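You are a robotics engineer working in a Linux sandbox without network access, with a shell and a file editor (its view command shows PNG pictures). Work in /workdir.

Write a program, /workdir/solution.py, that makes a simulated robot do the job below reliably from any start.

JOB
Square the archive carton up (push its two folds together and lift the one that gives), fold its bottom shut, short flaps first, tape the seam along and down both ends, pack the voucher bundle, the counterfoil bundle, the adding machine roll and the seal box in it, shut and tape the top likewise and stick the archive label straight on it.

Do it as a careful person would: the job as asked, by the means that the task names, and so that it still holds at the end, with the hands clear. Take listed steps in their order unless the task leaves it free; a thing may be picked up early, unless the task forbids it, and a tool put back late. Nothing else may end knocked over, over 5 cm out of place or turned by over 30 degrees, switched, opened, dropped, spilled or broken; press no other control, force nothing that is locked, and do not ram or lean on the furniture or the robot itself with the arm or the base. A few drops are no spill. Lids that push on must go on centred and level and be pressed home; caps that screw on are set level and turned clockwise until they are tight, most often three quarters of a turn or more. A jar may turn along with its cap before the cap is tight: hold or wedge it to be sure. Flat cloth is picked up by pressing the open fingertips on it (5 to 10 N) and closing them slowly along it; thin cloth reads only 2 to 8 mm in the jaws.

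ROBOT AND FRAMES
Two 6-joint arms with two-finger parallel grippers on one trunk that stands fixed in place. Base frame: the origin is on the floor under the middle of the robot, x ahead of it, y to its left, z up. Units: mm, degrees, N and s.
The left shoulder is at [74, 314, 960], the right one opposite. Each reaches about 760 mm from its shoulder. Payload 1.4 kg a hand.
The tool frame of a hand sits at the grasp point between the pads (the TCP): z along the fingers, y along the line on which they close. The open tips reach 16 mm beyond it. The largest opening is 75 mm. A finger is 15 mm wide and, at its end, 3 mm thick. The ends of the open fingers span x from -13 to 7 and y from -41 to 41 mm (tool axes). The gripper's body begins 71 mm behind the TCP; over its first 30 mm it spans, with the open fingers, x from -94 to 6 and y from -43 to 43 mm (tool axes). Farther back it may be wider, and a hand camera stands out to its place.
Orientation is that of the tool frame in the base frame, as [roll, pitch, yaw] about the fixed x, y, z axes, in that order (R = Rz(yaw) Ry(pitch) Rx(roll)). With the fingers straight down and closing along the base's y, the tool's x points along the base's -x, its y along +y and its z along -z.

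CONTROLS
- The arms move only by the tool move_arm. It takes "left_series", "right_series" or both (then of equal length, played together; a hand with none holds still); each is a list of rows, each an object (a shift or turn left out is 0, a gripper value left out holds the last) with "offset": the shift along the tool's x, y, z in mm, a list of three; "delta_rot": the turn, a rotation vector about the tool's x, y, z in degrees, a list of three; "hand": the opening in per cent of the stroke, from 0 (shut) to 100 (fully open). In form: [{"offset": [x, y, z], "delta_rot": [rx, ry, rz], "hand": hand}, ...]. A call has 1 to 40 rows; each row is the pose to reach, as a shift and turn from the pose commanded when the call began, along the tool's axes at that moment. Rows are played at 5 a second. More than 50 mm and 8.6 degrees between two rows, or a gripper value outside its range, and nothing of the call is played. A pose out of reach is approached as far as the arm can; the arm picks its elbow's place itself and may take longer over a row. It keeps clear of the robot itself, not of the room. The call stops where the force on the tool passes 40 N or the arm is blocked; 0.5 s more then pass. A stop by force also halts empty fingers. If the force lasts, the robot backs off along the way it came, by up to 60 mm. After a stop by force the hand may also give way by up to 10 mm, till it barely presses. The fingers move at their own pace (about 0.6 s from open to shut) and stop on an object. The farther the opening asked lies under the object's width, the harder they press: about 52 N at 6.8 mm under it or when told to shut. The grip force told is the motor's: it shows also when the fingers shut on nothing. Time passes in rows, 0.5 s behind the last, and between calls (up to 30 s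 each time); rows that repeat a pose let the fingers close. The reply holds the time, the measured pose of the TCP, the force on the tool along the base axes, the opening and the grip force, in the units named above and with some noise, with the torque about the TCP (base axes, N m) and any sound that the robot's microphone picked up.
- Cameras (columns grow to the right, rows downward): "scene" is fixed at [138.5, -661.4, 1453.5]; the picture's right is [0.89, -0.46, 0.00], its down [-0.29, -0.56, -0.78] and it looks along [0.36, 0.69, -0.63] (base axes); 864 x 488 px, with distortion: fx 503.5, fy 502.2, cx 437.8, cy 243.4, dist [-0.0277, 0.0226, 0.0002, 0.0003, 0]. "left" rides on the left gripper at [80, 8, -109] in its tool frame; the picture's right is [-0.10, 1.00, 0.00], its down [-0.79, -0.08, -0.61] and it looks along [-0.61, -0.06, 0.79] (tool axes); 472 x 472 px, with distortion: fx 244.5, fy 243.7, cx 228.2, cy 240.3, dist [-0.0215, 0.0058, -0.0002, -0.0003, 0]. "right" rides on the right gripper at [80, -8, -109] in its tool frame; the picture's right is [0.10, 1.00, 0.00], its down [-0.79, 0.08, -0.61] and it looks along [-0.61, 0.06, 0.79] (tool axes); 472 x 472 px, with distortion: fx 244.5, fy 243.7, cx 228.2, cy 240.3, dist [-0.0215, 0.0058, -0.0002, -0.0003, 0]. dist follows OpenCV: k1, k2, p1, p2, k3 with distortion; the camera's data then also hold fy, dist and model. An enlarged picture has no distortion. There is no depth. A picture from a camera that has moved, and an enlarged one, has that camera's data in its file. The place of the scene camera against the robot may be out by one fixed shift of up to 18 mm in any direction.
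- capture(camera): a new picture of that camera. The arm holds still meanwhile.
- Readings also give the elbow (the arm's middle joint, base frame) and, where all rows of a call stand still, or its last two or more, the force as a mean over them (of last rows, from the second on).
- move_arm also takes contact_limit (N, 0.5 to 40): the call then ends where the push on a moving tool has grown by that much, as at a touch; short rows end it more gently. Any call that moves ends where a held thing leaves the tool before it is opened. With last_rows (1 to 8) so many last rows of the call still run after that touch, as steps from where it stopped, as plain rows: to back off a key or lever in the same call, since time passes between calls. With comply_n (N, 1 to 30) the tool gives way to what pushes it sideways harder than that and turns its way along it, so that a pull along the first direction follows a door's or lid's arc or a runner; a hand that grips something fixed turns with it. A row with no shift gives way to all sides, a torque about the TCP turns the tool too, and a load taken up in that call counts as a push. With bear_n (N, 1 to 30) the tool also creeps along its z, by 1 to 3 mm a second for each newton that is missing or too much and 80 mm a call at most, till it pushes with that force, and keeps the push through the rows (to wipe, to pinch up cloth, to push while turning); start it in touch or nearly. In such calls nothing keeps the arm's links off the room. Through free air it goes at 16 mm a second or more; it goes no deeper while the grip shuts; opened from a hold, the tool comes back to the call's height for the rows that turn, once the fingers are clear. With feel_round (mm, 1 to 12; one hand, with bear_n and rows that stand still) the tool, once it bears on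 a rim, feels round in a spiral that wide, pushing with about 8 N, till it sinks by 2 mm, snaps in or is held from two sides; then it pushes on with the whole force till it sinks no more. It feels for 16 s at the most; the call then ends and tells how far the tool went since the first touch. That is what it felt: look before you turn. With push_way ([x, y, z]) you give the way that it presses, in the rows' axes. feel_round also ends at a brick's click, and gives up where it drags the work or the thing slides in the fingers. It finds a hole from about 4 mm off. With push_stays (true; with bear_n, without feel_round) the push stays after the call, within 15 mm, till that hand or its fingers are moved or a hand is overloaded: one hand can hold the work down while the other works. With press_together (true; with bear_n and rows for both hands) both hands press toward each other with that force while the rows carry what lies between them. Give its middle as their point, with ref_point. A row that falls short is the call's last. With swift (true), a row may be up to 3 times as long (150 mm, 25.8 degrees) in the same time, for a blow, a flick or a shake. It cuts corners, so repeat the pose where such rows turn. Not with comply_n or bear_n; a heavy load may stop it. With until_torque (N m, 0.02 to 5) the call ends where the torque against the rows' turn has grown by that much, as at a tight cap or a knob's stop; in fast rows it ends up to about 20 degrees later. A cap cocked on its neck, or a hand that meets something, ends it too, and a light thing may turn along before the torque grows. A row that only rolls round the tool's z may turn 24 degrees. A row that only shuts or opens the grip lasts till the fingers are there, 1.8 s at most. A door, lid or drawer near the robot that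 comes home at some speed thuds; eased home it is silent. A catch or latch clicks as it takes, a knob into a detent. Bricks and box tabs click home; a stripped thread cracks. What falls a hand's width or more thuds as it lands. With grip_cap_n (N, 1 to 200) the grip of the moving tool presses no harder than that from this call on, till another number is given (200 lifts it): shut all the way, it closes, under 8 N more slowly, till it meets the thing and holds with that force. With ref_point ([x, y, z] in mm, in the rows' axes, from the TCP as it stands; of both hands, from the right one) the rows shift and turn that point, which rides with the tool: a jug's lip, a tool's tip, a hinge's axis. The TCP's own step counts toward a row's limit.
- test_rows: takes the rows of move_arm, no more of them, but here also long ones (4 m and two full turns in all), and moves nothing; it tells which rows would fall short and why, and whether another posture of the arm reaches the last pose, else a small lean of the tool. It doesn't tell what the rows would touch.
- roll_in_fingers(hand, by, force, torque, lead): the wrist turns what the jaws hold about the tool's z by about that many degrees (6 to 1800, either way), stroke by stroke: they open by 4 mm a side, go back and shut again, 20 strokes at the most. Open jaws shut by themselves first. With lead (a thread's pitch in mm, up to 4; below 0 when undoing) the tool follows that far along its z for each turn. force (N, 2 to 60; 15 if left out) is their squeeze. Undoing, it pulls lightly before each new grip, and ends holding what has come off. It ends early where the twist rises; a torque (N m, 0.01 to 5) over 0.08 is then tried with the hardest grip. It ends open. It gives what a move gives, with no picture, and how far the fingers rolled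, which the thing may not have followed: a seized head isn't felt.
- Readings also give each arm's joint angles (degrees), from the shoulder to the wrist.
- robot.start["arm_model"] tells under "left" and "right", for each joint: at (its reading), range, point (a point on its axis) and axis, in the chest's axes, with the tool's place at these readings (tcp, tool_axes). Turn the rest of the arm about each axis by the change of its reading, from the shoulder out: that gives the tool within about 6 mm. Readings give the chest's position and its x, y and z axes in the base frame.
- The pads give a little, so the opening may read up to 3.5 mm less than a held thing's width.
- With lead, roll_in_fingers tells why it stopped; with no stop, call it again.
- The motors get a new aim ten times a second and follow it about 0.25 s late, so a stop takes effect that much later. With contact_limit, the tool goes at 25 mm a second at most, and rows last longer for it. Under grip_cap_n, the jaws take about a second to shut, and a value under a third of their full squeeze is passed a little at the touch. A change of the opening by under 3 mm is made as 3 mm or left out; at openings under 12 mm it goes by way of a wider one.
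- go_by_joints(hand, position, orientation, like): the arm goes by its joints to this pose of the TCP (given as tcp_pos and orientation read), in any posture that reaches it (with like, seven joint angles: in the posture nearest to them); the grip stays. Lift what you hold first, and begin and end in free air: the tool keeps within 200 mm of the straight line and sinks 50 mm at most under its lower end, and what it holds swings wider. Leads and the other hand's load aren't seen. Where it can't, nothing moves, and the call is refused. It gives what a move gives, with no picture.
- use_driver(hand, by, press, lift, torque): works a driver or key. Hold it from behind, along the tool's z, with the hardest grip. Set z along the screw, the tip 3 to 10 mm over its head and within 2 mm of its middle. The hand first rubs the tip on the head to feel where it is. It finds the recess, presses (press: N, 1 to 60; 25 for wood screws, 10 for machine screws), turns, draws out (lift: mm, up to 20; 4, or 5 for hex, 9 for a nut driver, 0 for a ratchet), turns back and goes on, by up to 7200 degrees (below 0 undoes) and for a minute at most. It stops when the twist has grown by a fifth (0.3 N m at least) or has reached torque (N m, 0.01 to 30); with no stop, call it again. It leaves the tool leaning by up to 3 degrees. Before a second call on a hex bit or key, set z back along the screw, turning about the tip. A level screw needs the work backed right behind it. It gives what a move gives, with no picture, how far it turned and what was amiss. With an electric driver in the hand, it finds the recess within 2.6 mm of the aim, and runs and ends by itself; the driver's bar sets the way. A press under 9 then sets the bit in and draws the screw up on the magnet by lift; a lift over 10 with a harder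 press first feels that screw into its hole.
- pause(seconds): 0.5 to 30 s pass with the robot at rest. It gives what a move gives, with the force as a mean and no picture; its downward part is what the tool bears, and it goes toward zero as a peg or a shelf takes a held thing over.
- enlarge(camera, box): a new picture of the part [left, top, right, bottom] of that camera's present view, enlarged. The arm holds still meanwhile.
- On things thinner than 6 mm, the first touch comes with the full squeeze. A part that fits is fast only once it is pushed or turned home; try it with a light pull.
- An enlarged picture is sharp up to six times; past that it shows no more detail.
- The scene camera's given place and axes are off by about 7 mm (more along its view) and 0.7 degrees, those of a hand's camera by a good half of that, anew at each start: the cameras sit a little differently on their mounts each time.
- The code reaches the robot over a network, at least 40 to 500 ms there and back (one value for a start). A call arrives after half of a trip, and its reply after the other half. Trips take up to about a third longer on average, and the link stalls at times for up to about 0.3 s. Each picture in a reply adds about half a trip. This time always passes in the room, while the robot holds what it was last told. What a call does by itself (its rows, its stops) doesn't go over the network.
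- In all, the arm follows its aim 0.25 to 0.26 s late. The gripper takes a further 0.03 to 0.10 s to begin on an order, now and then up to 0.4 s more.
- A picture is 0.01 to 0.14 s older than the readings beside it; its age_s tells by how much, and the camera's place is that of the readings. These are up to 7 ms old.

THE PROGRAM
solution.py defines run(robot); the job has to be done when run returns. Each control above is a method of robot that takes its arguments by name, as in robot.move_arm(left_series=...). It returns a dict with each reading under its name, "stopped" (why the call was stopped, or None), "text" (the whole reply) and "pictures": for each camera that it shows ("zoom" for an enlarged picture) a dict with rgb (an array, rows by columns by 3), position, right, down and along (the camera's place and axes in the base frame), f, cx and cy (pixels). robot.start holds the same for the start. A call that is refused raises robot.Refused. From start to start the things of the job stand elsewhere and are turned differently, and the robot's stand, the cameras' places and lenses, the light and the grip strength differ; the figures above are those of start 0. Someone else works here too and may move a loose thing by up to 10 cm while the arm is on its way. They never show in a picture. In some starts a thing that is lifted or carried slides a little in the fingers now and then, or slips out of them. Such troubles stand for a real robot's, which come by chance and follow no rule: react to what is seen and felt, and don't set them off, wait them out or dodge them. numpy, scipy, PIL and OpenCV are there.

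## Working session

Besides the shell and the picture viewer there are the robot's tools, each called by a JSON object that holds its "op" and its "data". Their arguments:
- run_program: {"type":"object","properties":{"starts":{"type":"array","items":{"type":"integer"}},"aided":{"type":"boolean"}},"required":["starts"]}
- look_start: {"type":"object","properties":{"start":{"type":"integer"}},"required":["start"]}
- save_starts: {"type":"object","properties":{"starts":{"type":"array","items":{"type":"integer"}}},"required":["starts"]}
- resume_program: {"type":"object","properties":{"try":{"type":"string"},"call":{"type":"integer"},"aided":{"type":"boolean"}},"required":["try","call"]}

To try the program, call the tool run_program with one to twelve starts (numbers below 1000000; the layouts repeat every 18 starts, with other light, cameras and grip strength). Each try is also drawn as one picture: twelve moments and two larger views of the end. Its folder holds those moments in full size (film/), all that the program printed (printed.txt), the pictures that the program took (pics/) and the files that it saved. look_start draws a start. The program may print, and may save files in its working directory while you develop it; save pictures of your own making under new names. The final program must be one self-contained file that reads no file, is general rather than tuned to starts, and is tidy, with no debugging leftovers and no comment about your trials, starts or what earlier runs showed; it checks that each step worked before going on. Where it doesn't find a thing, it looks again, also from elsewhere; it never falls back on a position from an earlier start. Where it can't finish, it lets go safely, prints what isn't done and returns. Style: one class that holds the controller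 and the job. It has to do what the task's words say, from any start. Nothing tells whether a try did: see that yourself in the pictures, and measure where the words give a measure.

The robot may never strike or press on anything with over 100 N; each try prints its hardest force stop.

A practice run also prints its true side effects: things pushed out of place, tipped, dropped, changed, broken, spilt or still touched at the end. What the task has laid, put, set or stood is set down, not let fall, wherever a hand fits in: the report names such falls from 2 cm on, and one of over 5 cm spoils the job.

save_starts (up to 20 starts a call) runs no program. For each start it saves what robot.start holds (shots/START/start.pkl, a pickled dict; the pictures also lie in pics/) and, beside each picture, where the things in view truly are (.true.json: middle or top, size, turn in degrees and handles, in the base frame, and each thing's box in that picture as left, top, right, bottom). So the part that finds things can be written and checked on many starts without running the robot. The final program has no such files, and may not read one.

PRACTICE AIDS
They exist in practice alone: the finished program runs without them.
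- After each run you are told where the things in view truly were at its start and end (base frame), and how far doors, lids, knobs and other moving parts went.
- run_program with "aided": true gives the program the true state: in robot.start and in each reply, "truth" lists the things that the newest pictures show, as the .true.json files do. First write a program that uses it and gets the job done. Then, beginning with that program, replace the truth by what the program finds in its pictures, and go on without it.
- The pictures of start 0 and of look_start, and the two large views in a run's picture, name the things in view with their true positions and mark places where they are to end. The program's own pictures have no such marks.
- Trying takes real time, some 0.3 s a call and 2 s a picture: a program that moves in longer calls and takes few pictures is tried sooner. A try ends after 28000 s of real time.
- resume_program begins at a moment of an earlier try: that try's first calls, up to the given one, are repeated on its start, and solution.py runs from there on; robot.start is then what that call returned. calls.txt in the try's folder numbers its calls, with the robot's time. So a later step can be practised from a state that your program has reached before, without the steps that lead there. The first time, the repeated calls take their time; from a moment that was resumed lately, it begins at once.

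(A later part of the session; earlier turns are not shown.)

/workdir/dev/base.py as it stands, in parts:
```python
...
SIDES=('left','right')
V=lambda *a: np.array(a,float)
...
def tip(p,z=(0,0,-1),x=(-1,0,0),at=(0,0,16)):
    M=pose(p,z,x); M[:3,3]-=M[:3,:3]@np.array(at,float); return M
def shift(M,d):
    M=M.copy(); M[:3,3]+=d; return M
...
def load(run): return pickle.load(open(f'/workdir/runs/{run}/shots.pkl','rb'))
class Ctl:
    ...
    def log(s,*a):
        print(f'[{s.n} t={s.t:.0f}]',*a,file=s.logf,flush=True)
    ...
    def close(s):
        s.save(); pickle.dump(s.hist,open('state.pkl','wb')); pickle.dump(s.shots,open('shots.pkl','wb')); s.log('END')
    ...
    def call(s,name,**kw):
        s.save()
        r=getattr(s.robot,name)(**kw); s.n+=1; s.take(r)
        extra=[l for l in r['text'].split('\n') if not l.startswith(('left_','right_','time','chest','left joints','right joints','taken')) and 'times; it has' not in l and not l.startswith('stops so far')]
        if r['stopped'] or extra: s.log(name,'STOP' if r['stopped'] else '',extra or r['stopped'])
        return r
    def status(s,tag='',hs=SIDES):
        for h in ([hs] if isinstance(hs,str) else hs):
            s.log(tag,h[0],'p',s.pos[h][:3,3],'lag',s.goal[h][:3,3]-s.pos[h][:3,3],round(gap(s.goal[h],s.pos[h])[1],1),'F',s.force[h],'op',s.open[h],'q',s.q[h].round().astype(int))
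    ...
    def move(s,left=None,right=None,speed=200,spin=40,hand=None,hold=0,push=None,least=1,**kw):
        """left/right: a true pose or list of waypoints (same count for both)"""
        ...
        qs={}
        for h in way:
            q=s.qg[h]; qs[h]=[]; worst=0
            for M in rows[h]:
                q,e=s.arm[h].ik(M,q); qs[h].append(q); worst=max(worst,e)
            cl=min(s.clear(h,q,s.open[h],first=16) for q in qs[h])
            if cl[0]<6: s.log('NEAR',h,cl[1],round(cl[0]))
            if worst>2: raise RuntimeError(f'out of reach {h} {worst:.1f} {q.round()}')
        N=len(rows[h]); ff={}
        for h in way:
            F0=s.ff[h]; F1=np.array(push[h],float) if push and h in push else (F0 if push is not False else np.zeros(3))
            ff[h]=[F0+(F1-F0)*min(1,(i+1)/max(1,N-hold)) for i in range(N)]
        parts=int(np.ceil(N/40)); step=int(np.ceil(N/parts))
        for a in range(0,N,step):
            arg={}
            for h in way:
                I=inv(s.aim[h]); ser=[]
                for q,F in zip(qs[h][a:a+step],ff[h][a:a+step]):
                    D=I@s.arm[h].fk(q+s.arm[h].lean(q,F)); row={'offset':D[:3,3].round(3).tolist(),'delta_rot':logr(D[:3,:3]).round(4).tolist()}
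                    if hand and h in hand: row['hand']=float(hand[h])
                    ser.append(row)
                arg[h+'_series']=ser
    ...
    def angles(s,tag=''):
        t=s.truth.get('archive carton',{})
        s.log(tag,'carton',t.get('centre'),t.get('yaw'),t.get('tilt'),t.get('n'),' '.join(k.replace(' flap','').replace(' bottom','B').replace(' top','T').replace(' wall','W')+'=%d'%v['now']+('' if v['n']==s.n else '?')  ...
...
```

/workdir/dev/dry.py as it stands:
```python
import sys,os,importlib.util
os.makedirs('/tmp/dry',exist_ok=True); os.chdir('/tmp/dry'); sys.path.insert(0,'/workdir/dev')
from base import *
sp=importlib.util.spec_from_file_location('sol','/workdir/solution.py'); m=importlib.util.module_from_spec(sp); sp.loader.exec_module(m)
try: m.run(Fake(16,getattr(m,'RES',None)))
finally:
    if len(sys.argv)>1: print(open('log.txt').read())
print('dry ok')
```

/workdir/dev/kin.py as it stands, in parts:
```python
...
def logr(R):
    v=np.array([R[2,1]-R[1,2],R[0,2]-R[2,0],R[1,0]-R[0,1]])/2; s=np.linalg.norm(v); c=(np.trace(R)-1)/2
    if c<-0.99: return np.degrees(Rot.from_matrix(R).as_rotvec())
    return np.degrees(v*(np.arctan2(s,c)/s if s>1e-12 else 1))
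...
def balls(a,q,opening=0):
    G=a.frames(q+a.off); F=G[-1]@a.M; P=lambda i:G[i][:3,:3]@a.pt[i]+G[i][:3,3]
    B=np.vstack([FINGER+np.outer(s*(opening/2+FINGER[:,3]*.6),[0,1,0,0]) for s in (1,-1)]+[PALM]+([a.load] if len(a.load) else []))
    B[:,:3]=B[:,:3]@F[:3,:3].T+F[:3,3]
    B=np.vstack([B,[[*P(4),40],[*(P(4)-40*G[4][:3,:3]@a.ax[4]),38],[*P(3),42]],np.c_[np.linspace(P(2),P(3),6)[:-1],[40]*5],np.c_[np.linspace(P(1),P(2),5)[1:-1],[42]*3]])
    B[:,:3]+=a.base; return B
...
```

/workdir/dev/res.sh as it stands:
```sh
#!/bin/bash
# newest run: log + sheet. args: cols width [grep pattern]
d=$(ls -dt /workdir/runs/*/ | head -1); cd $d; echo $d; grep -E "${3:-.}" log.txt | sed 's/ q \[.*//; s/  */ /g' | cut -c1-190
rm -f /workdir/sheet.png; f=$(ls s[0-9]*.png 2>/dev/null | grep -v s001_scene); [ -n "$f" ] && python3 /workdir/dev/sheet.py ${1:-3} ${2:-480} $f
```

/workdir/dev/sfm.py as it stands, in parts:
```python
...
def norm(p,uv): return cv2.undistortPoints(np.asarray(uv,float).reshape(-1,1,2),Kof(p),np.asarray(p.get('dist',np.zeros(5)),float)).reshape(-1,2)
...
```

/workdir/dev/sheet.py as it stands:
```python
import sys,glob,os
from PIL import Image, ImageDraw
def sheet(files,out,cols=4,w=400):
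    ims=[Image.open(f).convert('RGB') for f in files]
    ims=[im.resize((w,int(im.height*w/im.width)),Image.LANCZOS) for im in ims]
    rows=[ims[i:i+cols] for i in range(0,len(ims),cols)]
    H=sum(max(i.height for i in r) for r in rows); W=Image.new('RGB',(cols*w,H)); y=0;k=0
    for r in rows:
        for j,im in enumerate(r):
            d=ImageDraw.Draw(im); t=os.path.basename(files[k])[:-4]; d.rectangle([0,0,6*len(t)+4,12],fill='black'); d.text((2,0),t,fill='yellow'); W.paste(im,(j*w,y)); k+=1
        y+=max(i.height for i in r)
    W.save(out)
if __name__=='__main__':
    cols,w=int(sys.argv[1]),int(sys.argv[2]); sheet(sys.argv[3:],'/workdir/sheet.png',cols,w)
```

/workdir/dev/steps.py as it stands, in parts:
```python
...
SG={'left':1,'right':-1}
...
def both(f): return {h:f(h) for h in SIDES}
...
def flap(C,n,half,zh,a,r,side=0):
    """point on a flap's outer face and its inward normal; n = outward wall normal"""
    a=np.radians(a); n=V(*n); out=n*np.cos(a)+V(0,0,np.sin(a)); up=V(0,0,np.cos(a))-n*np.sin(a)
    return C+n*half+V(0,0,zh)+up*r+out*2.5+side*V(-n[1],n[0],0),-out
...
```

{"op": "resume_program", "data": {"try": "032_start16", "call": 43, "aided": true}}

```text
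start 16: the program ran to its end; ended at 122 s after 12 calls; force stops 0; side effects: archive label feed is still touched; archive carton front bottom is still touched; picture: runs/033_start16/film.png
truly, at the start (base frame, mm): archive carton middle [480.0, -10.0, 752.0], turned -90.0 degrees; voucher bundle middle [394.0, 282.0, 776.0], turned -99.0 degrees; archive carton inside top [440.0, -10.0, 828.0], turned -90.0 degrees; counterfoil bundle middle [590.0, 251.0, 774.0], turned -99.0 degrees; adding machine roll middle [499.0, 310.0, 781.0], turned -99.0 degrees; seal box middle [485.0, 223.0, 777.0], turned -99.0 degrees; archive label middle [413.0, -400.0, 837.0], turned -90.0 degrees; label feeder middle [439.0, -400.0, 799.0], turned -90.0 degrees; tape board middle [495.0, -470.0, 764.0], turned -90.0 degrees; red tape gun middle [559.0, -472.0, 791.0], turned -90.0 degrees; archive carton right bottom flap middle [400.0, -195.0, 754.0], turned to -0.0 degrees (shut 90.0, open 0.0); archive carton back bottom flap middle [396.0, -160.0, 761.0], turned to 0.0 degrees (shut 90.0, open 0.0); goods board middle [495.0, 266.0, 764.0], turned -99.0 degrees; archive carton back wall middle [480.0, -160.0, 761.0], turned to 178.0 degrees (shut 90.0, open 0.0)
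truly, at the end (base frame, mm): archive carton middle [375.0, -1.0, 873.0], turned -112.0 degrees; voucher bundle middle [394.0, 282.0, 776.0], turned -99.0 degrees; archive carton inside top [446.0, -29.0, 913.0], turned -112.0 degrees; counterfoil bundle middle [590.0, 251.0, 774.0], turned -99.0 degrees; adding machine roll middle [499.0, 310.0, 781.0], turned -99.0 degrees; archive label middle [413.0, -400.0, 837.0], turned -90.0 degrees; archive carton front bottom flap middle [378.0, 0.0, 957.0], turned to 3.3 degrees (shut 90.0, open 0.0); archive carton left bottom flap middle [473.0, 38.0, 918.0], turned to 83.6 degrees (shut 90.0, open 0.0); label feeder middle [439.0, -400.0, 799.0], turned -90.0 degrees; tape board middle [495.0, -470.0, 764.0], turned -90.0 degrees; archive carton left wall middle [488.0, 71.0, 871.0], turned to 88.2 degrees (shut 90.0, open 0.0); red tape gun middle [559.0, -472.0, 791.0], turned -90.0 degrees; archive carton right bottom flap middle [418.0, -100.0, 923.0], turned to 81.5 degrees (shut 90.0, open 0.0); archive carton back bottom flap middle [512.0, -60.0, 958.0], turned to 6.6 degrees (shut 90.0, open 0.0); archive carton back wall middle [515.0, -64.0, 874.0], turned to 91.8 degrees (shut 90.0, open 0.0); archive carton front top flap middle [368.0, 0.0, 790.0], turned to -11.8 degrees (shut 90.0, open 0.0)
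truly, parts that move: archive carton right bottom flap turns from 90 (shut) to 0 (open) degrees: -0 at the start, -0 to 139.7 on the way, 81.5 at the end; archive carton back bottom flap turns from 90 (shut) to 0 (open) degrees: 0 at the start, -3.4 to 19.2 on the way, 6.6 at the end; archive carton back wall turns from 90 (shut) to 0 (open) degrees: 178 at the start, 89 to 178 on the way, 91.8 at the end; archive carton left bottom flap turns from 90 (shut) to 0 (open) degrees: -0 at the start, -0 to 142.4 on the way, 83.6 at the end; archive carton front bottom flap turns from 90 (shut) to 0 (open) degrees: 0.1 at the start, -3.4 to 5.2 on the way, 3.3 at the end; archive carton left wall turns from 90 (shut) to 0 (open) degrees: 84.9 at the start, 84.9 to 91 on the way, 88.2 at the end; archive carton right wall turns from 90 (shut) to 0 (open) degrees: 84.9 at the start, 84.9 to 91 on the way, 88.4 at the end; archive carton left top flap turns from 90 (shut) to 0 (open) degrees: -0 at the start, -0 to -0 on the way, -0 at the end
```

```bash
cd /workdir; dev/res.sh 1 700
```

```text
/workdir/runs/033_start16/
[46 t=105] 25 l p [368.4 -9.7 975.9] lag [16.8 2.1 1.3] 3.7 F [-10.8 -1. -0.7] op 43.9
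[46 t=105] 25 r p [494.3 -34.7 987.4] lag [-22.4 2.6 -5.4] 4.3 F [14.1 3.1 2.9] op 0.0
[46 t=105] carton [337.0, -20.0, 871.0] -91.0 90 46 backB=6 backT=0 backW=91 frontB=2 frontT=1 leftB=83 leftT=0? leftW=88 rightB=81 rightT=0? rightW=88
[47 t=107] 55 l p [353. -10.3 969.4] lag [32.2 19.7 7.8] 8.8 F [-12.3 -6.6 -1.4] op 43.5
[47 t=107] 55 r p [483. -40.6 986.6] lag [-36.5 -8.4 -22.9] 9.1 F [14.5 7.3 5.8] op 0.0
[47 t=107] carton [325.0, -19.0, 871.0] -94.0 90 47 backB=4 backT=0 backW=91 frontB=1 frontT=1 leftB=83 leftT=0? leftW=88 rightB=81 rightT=0? rightW=88
[48 t=109] move_arm STOP ['stopped in row 5 (right hand): the arm was blocked (hand on something outside); the commanded pose is now the measured one']
[48 t=109] 90 l p [370.7 33.5 966.1] lag [0. 0. 0.] 0.0 F [-1.6 -0.3 -0.9] op 44.5
[48 t=109] 90 r p [484. -50.5 988.5] lag [0. 0. 0.] 0.0 F [ 0.8 -0.6 1.9] op 0.0
[48 t=109] carton [336.0, -3.0, 871.0] -107.0 90 48 backB=8 backT=0? backW=89 frontB=1 frontT=1 leftB=83 leftT=0 leftW=91 rightB=81 rightT=0? rightW=91
[49 t=111] 55 l p [399.3 41. 954.2] lag [ 7.4 -8.6 6.7] 3.2 F [-4.2 1.7 2.4] op 44.9
[49 t=111] 55 r p [486.5 -57.7 986.3] lag [-2.5 7.2 2.1] 2.1 F [ 1.9 -0.6 0.7] op 0.0
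[49 t=111] carton [358.0, 2.0, 871.0] -114.0 90 49 backB=19 backT=0? backW=89 frontB=5 frontT=0 leftB=83 leftT=0 leftW=90 rightB=81 rightT=0? rightW=90
[50 t=113] 90 l p [400.4 46.9 944.1] lag [ 17.1 0.6 -12.5] 2.6 F [-5.6 -0.2 23. ] op 44.9
[50 t=113] 90 r p [487.7 -57.1 988.3] lag [-3.8 6.6 0.2] 2.1 F [ 2.7 -1. 0.1] op 0.0
[50 t=113] carton [360.0, 4.0, 873.0] -114.0 90 50 backB=18 backT=0? backW=90 frontB=3 frontT=-1 leftB=83 leftT=0 leftW=89 rightB=81 rightT=0? rightW=89
[51 t=114] held l p [411.2 44. 945.1] lag [ 6.3 3.5 -13.6] 0.2 F [-3.4 0. 21.9] op 45.2
[51 t=114] carton [373.0, 0.0, 873.0] -113.0 90 51 backB=7 backT=0? backW=91 frontB=3 frontT=-10 leftB=83 leftT=0 leftW=88 rightB=81 rightT=0? rightW=88
[54 t=121] gun r p [ 503.4 -426.9 846.7] lag [ 38.6 6.9 -51.7] 7.0 F [-2.8 4.1 20.8] op 0.0
[54 t=121] carton [375.0, -1.0, 873.0] -112.0 90 54 backB=6 backT=0? backW=91 frontB=3 frontT=-10? leftB=83 leftT=0? leftW=88 rightB=81 rightT=0? rightW=88?
[55 t=121] END
```

View /workdir/sheet.png

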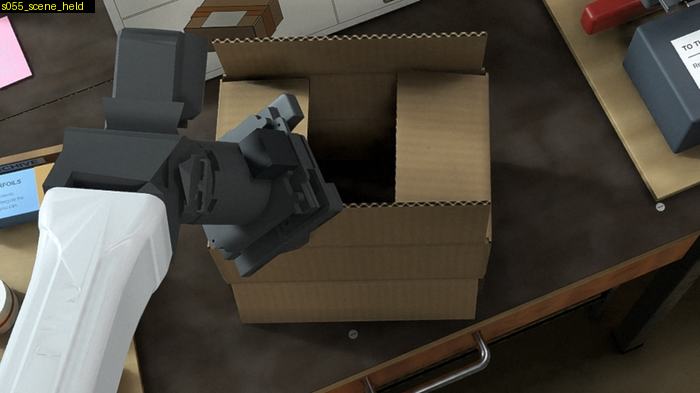

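```bash
cd /workdir
cat > solution.py <<'E'
import sys
sys.path.insert(0,'/workdir/dev')
from steps import *
RES=('032_start16',37)
def run(robot):
    c=Ctl(robot,RES)
    try:
        C=V(420,-21,0)
        def S(h,a):
            p,n=flap(C,(0,SG[h],0),111.5,913,a,58); l=np.radians(np.interp(a,[100,150],[38,14]))
            return tip(p,(.15,-SG[h]*np.sin(l),-np.cos(l)),(0,SG[h],0),(5,0,14))
        F=lambda h,a:flap(C,(0,SG[h],0),111.5,913,a,58)[1]*3.5
        def free(t):
            c.move(**both(lambda h:[S(h,x) for x in (120,100,80,55)]),speed=100,push=False); c.angles(t)
        def to(a):
            c.move(**both(lambda h:[S(h,x) for x in np.linspace(80,a,5)]),speed=60,push=both(lambda h:F(h,a))); c.status(a); c.angles()
        for i in range(2): c.call('pause',seconds=25); c.status(); c.angles()
        free('after 50 s'); to(140); free('again'); to(155); free('155'); c.call('pause',seconds=20); c.angles()
    finally: c.close()
E
python3 dev/dry.py v | cut -c1-170 | grep -v " carton \[" | tail -5
```

```text
[43 t=11] 155 l p [429.4  52.7 898.6] lag [-11.7   9.5 -22.5] 4.9 F [0 0 0] op 0.0 q [ 38  24  94  38  86 -56]
[43 t=11] 155 r p [427.5 -96.7 895.7] lag [ -9.8  -7.6 -19.6] 4.1 F [0 0 0] op 0.0 q [ 31  22  98  42  83 -56]
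[45 t=13] END

dry ok
```

{"op": "resume_program", "data": {"try": "032_start16", "call": 37, "aided": true}}

```text
start 16: the program ran to its end; ended at 165 s after 8 calls; force stops 0; side effects: none; picture: runs/034_start16/film.png
truly, at the start (base frame, mm): archive carton middle [480.0, -10.0, 752.0], turned -90.0 degrees; voucher bundle middle [394.0, 282.0, 776.0], turned -99.0 degrees; archive carton inside top [440.0, -10.0, 828.0], turned -90.0 degrees; counterfoil bundle middle [590.0, 251.0, 774.0], turned -99.0 degrees; adding machine roll middle [499.0, 310.0, 781.0], turned -99.0 degrees; seal box middle [485.0, 223.0, 777.0], turned -99.0 degrees; archive label middle [413.0, -400.0, 837.0], turned -90.0 degrees; label feeder middle [439.0, -400.0, 799.0], turned -90.0 degrees; tape board middle [495.0, -470.0, 764.0], turned -90.0 degrees; red tape gun middle [559.0, -472.0, 791.0], turned -90.0 degrees; archive carton right bottom flap middle [400.0, -195.0, 754.0], turned to -0.0 degrees (shut 90.0, open 0.0); archive carton back bottom flap middle [396.0, -160.0, 761.0], turned to 0.0 degrees (shut 90.0, open 0.0); goods board middle [495.0, 266.0, 764.0], turned -99.0 degrees; archive carton back wall middle [480.0, -160.0, 761.0], turned to 178.0 degrees (shut 90.0, open 0.0)
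truly, at the end (base frame, mm): archive carton middle [344.0, -21.0, 871.0], turned -88.0 degrees; voucher bundle middle [394.0, 282.0, 776.0], turned -99.0 degrees; archive carton inside top [421.0, -18.0, 911.0], turned -88.0 degrees; counterfoil bundle middle [590.0, 251.0, 774.0], turned -99.0 degrees; adding machine roll middle [499.0, 310.0, 781.0], turned -99.0 degrees; archive carton left bottom flap middle [416.0, 53.0, 912.0], turned to 91.8 degrees (shut 90.0, open 0.0); archive carton right bottom flap middle [425.0, -95.0, 913.0], turned to 89.8 degrees (shut 90.0, open 0.0); archive carton left wall middle [417.0, 91.0, 871.0], turned to 87.5 degrees (shut 90.0, open 0.0); archive carton front bottom flap middle [343.0, -21.0, 955.0], turned to -1.5 degrees (shut 90.0, open 0.0); archive carton right wall middle [425.0, -133.0, 871.0], turned to 87.5 degrees (shut 90.0, open 0.0); archive carton back bottom flap middle [499.0, -21.0, 955.0], turned to -1.5 degrees (shut 90.0, open 0.0); archive carton back wall middle [498.0, -21.0, 871.0], turned to 92.5 degrees (shut 90.0, open 0.0); archive carton left top flap middle [417.0, 91.0, 792.0], turned to -0.0 degrees (shut 90.0, open 0.0); archive carton right top flap middle [425.0, -133.0, 792.0], turned to -0.0 degrees (shut 90.0, open 0.0); archive carton front top flap middle [344.0, -21.0, 788.0], turned to 0.4 degrees (shut 90.0, open 0.0); archive carton back top flap middle [497.0, -21.0, 788.0], turned to 1.2 degrees (shut 90.0, open 0.0)
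truly, parts that move: archive carton right bottom flap turns from 90 (shut) to 0 (open) degrees: -0 at the start, -0 to 157.3 on the way, 89.8 at the end; archive carton back bottom flap turns from 90 (shut) to 0 (open) degrees: 0 at the start, -3.4 to 1.5 on the way, -1.5 at the end; archive carton back wall turns from 90 (shut) to 0 (open) degrees: 178 at the start, 92.4 to 178 on the way, 92.5 at the end; archive carton left bottom flap turns from 90 (shut) to 0 (open) degrees: -0 at the start, -0 to 161.5 on the way, 91.8 at the end; archive carton front bottom flap turns from 90 (shut) to 0 (open) degrees: 0.1 at the start, -3.4 to 0.1 on the way, -1.5 at the end; archive carton left wall turns from 90 (shut) to 0 (open) degrees: 84.9 at the start, 84.9 to 87.6 on the way, 87.5 at the end; archive carton right wall turns from 90 (shut) to 0 (open) degrees: 84.9 at the start, 84.9 to 87.6 on the way, 87.5 at the end; archive carton left top flap turns from 90 (shut) to 0 (open) degrees: -0 at the start, -0 to -0 on the way, -0 at the end
```

```bash
cd /workdir; dev/res.sh 1 700
```

```text
/workdir/runs/034_start16/
[38 t=104] l p [407.7 56.9 884.8] lag [ 9.2 -9.4 10.5] 3.9 F [-0.7 -2.5 4.4] op 0.0
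[38 t=104] r p [ 413.2 -102.7 884.1] lag [ 3.8 11.2 11.2] 3.5 F [0.3 1.7 2.4] op 0.0
[38 t=104] carton [344.0, -21.0, 871.0] -88.0 90 38 backB=-1? backT=0? backW=92 frontB=-2 frontT=0 leftB=142 leftT=0 leftW=87 rightB=140 rightT=0 rightW=87
[39 t=130] l p [407.8 57. 884.7] lag [ 9.1 -9.5 10.6] 3.9 F [-0.6 -2.4 4.3] op 0.0
[39 t=130] r p [ 412.7 -103.7 883.3] lag [ 4.3 12.2 12. ] 3.8 F [0.3 1.5 2.2] op 0.0
[39 t=130] carton [344.0, -21.0, 871.0] -88.0 90 39 backB=-1? backT=0? backW=92 frontB=-2 frontT=0 leftB=142 leftT=0 leftW=87 rightB=142 rightT=0 rightW=87
[40 t=132] after 50 s carton [344.0, -21.0, 871.0] -88.0 90 40 backB=-1 backT=0? backW=92 frontB=-1 frontT=0? leftB=86 leftT=0 leftW=87 rightB=86 rightT=0 rightW=87
[41 t=135] 140 l p [415.1 56.6 880.7] lag [ 2.6 -5.6 4.1] 1.3 F [-0.2 -1.5 1. ] op 0.0
[41 t=135] 140 r p [417.1 -97.4 882.3] lag [0.6 4.3 2.6] 1.2 F [-2. 0.6 1.3] op 0.0
[41 t=135] carton [344.0, -21.0, 871.0] -88.0 90 41 backB=-1 backT=0? backW=92 frontB=-1 frontT=0? leftB=148 leftT=0 leftW=87 rightB=142 rightT=0 rightW=87
[42 t=138] again carton [344.0, -21.0, 871.0] -88.0 90 42 backB=-1 backT=0? backW=92 frontB=-1 frontT=0? leftB=87 leftT=0 leftW=87 rightB=86 rightT=0 rightW=87
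[43 t=141] 155 l p [416.7 66.9 874.7] lag [ 1.1 -4.7 1.4] 0.8 F [ 0. -1.8 0.5] op 0.0
[43 t=141] 155 r p [ 416.9 -109.3 873.6] lag [0.8 5.1 2.5] 0.8 F [-0.6 1.2 0. ] op 0.0
[43 t=141] carton [344.0, -21.0, 871.0] -88.0 90 43 backB=-1? backT=0? backW=92 frontB=-1 frontT=0 leftB=161 leftT=0 leftW=87 rightB=157 rightT=0 rightW=87
[44 t=144] 155 carton [344.0, -21.0, 871.0] -88.0 90 44 backB=-1 backT=0? backW=92 frontB=-1 frontT=0? leftB=91 leftT=0 leftW=87 rightB=89 rightT=0 rightW=87
[45 t=164] carton [344.0, -21.0, 871.0] -88.0 90 45 backB=-1 backT=0? backW=92 frontB=-1 frontT=0? leftB=91 leftT=0 leftW=87 rightB=89 rightT=0 rightW=87
[45 t=164] END
```

```bash
cd /workdir
python3 - <<'E'
import sys; sys.path.insert(0,'/workdir/dev')
from base import *
d=pickle.load(open('runs/033_start16/state.pkl','rb'))
for n in range(47,55):
    s=d[n]
    for h in SIDES:
        print(n,h[0],'aim-read',s['aim'][h][:3,3]-s['read'][h][:3,3],logr(s['aim'][h][:3,:3]@s['read'][h][:3,:3].T),'F',s['force'][h],end=' | ')
    print()
E
```

```text
47 l aim-read [50.4 23.8 10. ] [ 0.7 -5.9 10.1] F [-12.3  -6.6  -1.4] | 47 r aim-read [-69.4 -17.8 -55.7] [-7.  16.8  4.2] F [14.5  7.3  5.8] | 
48 l aim-read [-0.  0.  0.] [ 0.  0. -0.] F [-1.6 -0.3 -0.9] | 48 r aim-read [-0. -0. -0.] [0. 0. 0.] F [ 0.8 -0.6  1.9] | 
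49 l aim-read [19.8  3.5 -9.2] [ 1.3 -3.5  0.7] F [-4.2  1.7  2.4] | 49 r aim-read [-2.4  7.2  2.1] [1.3 0.  1.7] F [ 1.9 -0.6  0.7] | 
50 l aim-read [-16.4  34.9 -71.2] [9.6 8.1 2.1] F [-5.6 -0.2 23. ] | 50 r aim-read [-3.7  6.6  0.1] [1.2 0.3 1.7] F [ 2.7 -1.   0.1] | 
51 l aim-read [-27.2  37.8 -73. ] [10.8 10.3  1.9] F [-3.4  0.  21.9] | 51 r aim-read [ 8.7  1.2 17.3] [ 2.2 -4.7  0.2] F [-0.9  0.8 -0.3] | 
52 l aim-read [-28.8  38.1 -72.8] [10.9 10.6  1.8] F [-4.7  0.  21.9] | 52 r aim-read [22.3  6.1  7. ] [ 1.7 -4.6  0.2] F [ 3.6 -0.7  0.2] | 
53 l aim-read [-29.5  38.1 -72.7] [10.9 10.6  1.9] F [-4.1 -0.1 21.2] | 53 r aim-read [ 24.6   6.8 -51.2] [ 3.3 -2.6 -0.3] F [-1.2  3.7 20.6] | 
54 l aim-read [-29.8  38.  -72.6] [10.9 10.7  1.8] F [-3.2 -0.2 21.2] | 54 r aim-read [ 39.4   7.  -52. ] [ 3.9 -5.9  0.2] F [-2.8  4.1 20.8] | 
```

```bash
cd /workdir; cp runs/033_start16/solution.py solution.py; python3 - <<'E'
s=open('solution.py').read()
s=s.replace("RES=('032_start16',43)","RES=('034_start16',45)").replace("        C=V(420,-20,0);","        c.move(**both(lambda h:shift(c.goal[h],(0,SG[h]*80,60))))\n        C=V(421,-21,0);")
open('solution.py','w').write(s)
E
python3 dev/dry.py
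```

```text
dry ok
```

{"op": "resume_program", "data": {"try": "034_start16", "call": 45, "aided": true}}

```text
start 16: the program ran to its end; ended at 189 s after 13 calls; force stops 0; side effects: archive label feed is still touched; archive carton front bottom is still touched; picture: runs/035_start16/film.png
truly, at the start (base frame, mm): archive carton middle [480.0, -10.0, 752.0], turned -90.0 degrees; voucher bundle middle [394.0, 282.0, 776.0], turned -99.0 degrees; archive carton inside top [440.0, -10.0, 828.0], turned -90.0 degrees; counterfoil bundle middle [590.0, 251.0, 774.0], turned -99.0 degrees; adding machine roll middle [499.0, 310.0, 781.0], turned -99.0 degrees; seal box middle [485.0, 223.0, 777.0], turned -99.0 degrees; archive label middle [413.0, -400.0, 837.0], turned -90.0 degrees; label feeder middle [439.0, -400.0, 799.0], turned -90.0 degrees; tape board middle [495.0, -470.0, 764.0], turned -90.0 degrees; red tape gun middle [559.0, -472.0, 791.0], turned -90.0 degrees; archive carton right bottom flap middle [400.0, -195.0, 754.0], turned to -0.0 degrees (shut 90.0, open 0.0); archive carton back bottom flap middle [396.0, -160.0, 761.0], turned to 0.0 degrees (shut 90.0, open 0.0); goods board middle [495.0, 266.0, 764.0], turned -99.0 degrees; archive carton back wall middle [480.0, -160.0, 761.0], turned to 178.0 degrees (shut 90.0, open 0.0)
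truly, at the end (base frame, mm): archive carton middle [379.0, 4.0, 873.0], turned -111.0 degrees; voucher bundle middle [394.0, 282.0, 776.0], turned -99.0 degrees; archive carton inside top [451.0, -23.0, 913.0], turned -111.0 degrees; counterfoil bundle middle [590.0, 251.0, 774.0], turned -99.0 degrees; adding machine roll middle [499.0, 310.0, 781.0], turned -99.0 degrees; archive label middle [413.0, -400.0, 837.0], turned -90.0 degrees; archive carton front bottom flap middle [381.0, 5.0, 957.0], turned to 2.1 degrees (shut 90.0, open 0.0); archive carton left bottom flap middle [475.0, 44.0, 913.0], turned to 91.6 degrees (shut 90.0, open 0.0); label feeder middle [439.0, -400.0, 799.0], turned -90.0 degrees; tape board middle [495.0, -470.0, 764.0], turned -90.0 degrees; red tape gun middle [559.0, -472.0, 791.0], turned -90.0 degrees; archive carton left wall middle [490.0, 78.0, 871.0], turned to 87.4 degrees (shut 90.0, open 0.0); archive carton back bottom flap middle [496.0, -46.0, 947.0], turned to 43.1 degrees (shut 90.0, open 0.0); archive carton right bottom flap middle [425.0, -95.0, 917.0], turned to 89.8 degrees (shut 90.0, open 0.0); archive carton back wall middle [520.0, -57.0, 874.0], turned to 92.6 degrees (shut 90.0, open 0.0); archive carton front top flap middle [374.0, 4.0, 790.0], turned to -7.6 degrees (shut 90.0, open 0.0)
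truly, parts that move: archive carton right bottom flap turns from 90 (shut) to 0 (open) degrees: -0 at the start, -0 to 157.3 on the way, 89.8 at the end; archive carton back bottom flap turns from 90 (shut) to 0 (open) degrees: 0 at the start, -1.5 to 61.8 on the way, 43.1 at the end; archive carton back wall turns from 90 (shut) to 0 (open) degrees: 178 at the start, 91.1 to 178 on the way, 92.6 at the end; archive carton left bottom flap turns from 90 (shut) to 0 (open) degrees: 142.4 at the start, 86.6 to 161.5 on the way, 91.6 at the end; archive carton left wall turns from 90 (shut) to 0 (open) degrees: 87.5 at the start, 87.4 to 88.9 on the way, 87.4 at the end; archive carton right wall turns from 90 (shut) to 0 (open) degrees: 87.5 at the start, 87.4 to 88.9 on the way, 87.4 at the end; archive carton left top flap turns from 90 (shut) to 0 (open) degrees: -0 at the start, -0 to -0 on the way, -0 at the end; archive carton right top flap turns from 90 (shut) to 0 (open) degrees: -0 at the start, -0 to -0 on the way, -0 at the end
```

```bash
cd /workdir; dev/res.sh 1 700
```

```text
/workdir/runs/035_start16/
[49 t=173] 25 l p [368.1 -12. 976.9] lag [18.2 3.5 0.3] 3.9 F [-11.5 -0.2 0.4] op 43.9
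[49 t=173] 25 r p [493.7 -37.3 987.2] lag [-20.8 4.3 -5.2] 4.2 F [11.2 1.6 2.1] op 0.0
[49 t=173] carton [337.0, -21.0, 871.0] -91.0 90 49 backB=6 backT=0 backW=92 frontB=2 frontT=0 leftB=91 leftT=0? leftW=87 rightB=89 rightT=0? rightW=87
[50 t=175] 55 l p [353.4 -11.6 969.2] lag [32.8 20.1 8. ] 8.8 F [-12.7 -6.4 -2. ] op 43.5
[50 t=175] 55 r p [483.2 -42.7 986.4] lag [-35.8 -7.3 -22.7] 9.1 F [15.9 5.7 6.3] op 0.0
[50 t=175] carton [325.0, -21.0, 871.0] -93.0 90 50 backB=4 backT=0 backW=92 frontB=1 frontT=2 leftB=91 leftT=0? leftW=87 rightB=89 rightT=0? rightW=87
[51 t=177] move_arm STOP ['stopped in row 5 (right hand): the arm was blocked (hand on something outside); the commanded pose is now the measured one']
[51 t=177] 90 l p [375.6 33.4 963. ] lag [0. 0. 0.] 0.0 F [0.3 0.6 0.1] op 44.5
[51 t=177] 90 r p [462.3 -52.7 949.5] lag [0. 0. 0.] 0.0 F [0.5 0.6 1.4] op 0.0
[51 t=177] carton [347.0, -1.0, 871.0] -102.0 90 51 backB=57 backT=1 backW=92 frontB=1 frontT=0 leftB=91 leftT=0? leftW=87 rightB=89 rightT=0? rightW=87
[52 t=179] 55 l p [404.7 42.7 950.4] lag [ 3. -11.2 10.5] 3.0 F [-1.4 0.2 1.3] op 44.9
[52 t=179] 55 r p [467.2 -59.3 949.9] lag [-4.9 6.6 -0.4] 1.8 F [ 2. -0.5 2.4] op 0.0
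[52 t=179] carton [368.0, 5.0, 871.0] -112.0 90 52 backB=61 backT=2 backW=91 frontB=3 frontT=0 leftB=91 leftT=0? leftW=88 rightB=89 rightT=0? rightW=88
[53 t=181] 90 l p [405.9 47.3 945. ] lag [ 12.6 -0.8 -13.5] 1.8 F [-4.2 -0.8 24.2] op 44.9
[53 t=181] 90 r p [468.1 -57.9 951.3] lag [-5.8 5.2 -1.8] 1.7 F [ 1.4 -0.4 1.8] op 0.0
[53 t=181] carton [369.0, 7.0, 873.0] -111.0 90 53 backB=61 backT=2 backW=91 frontB=3 frontT=0 leftB=91 leftT=0? leftW=88 rightB=89 rightT=0? rightW=88
[54 t=182] held l p [411.8 45.2 945.3] lag [ 6.7 1.3 -13.8] 0.7 F [-3.8 -0.9 21.9] op 44.9
[54 t=182] carton [376.0, 5.0, 873.0] -111.0 90 54 backB=43 backT=2? backW=92 frontB=2 frontT=-5 leftB=91 leftT=0 leftW=87 rightB=89 rightT=0? rightW=87
[57 t=189] gun r p [ 503.7 -431.5 847. ] lag [ 38.3 11.5 -52. ] 7.5 F [-4.3 4.5 19.7] op 0.0
[57 t=189] carton [379.0, 4.0, 873.0] -111.0 90 57 backB=43 backT=2? backW=92 frontB=2 frontT=-5? leftB=91 leftT=0? leftW=87 rightB=89 rightT=0? rightW=87?
[58 t=189] END
```

View /workdir/sheet.png

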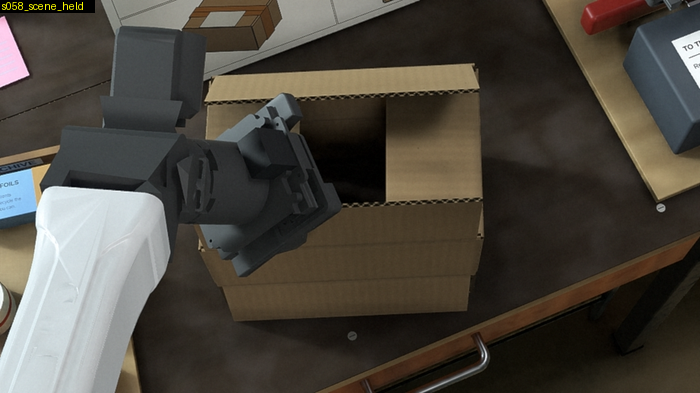

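```bash
cd /workdir
python3 - <<'E'
s=open('/workdir/dev/base.py').read()
s=s.replace('''        N=len(rows[h]); ff={}''','''        N=len(rows[h]); ff={}
        dm=999
        for i in range(N):
            A,B=[s.arm[k].balls(qs[k][i] if k in qs else s.qg[k],s.open[k]) for k in SIDES]
            dm=min(dm,(np.linalg.norm(A[:,None,:3]-B[None,:,:3],axis=2)-A[:,3:]-B[:,3]).min())
        if dm<6: s.log('NEAR hands',round(dm))''')
open('/workdir/dev/base.py','w').write(s)
E
python3 dev/dry.py v | grep NEAR; echo ---; sed -i 's/l=np.radians(40)/l=np.radians(52)/; s/L(25,5),right=R(25,-5)/L(25,10),right=R(25,-10)/; s/L(0,0)/L(0,6)/g; s/R(0,0)/R(0,-6)/g' solution.py; python3 dev/dry.py v | grep -E "NEAR|dry|Err"
```

```text
[48 t=6] NEAR hands -19
[49 t=8] NEAR hands -14
---
dry ok
```

```bash
cd /workdir; ls; ls runs | tail -8
```

```text
all_scenes.png
dev
pics
runs
sheet.png
shots
solution.py
start0
028_start16
029_start16
030_start16
031_start16
032_start16
033_start16
034_start16
035_start16
```

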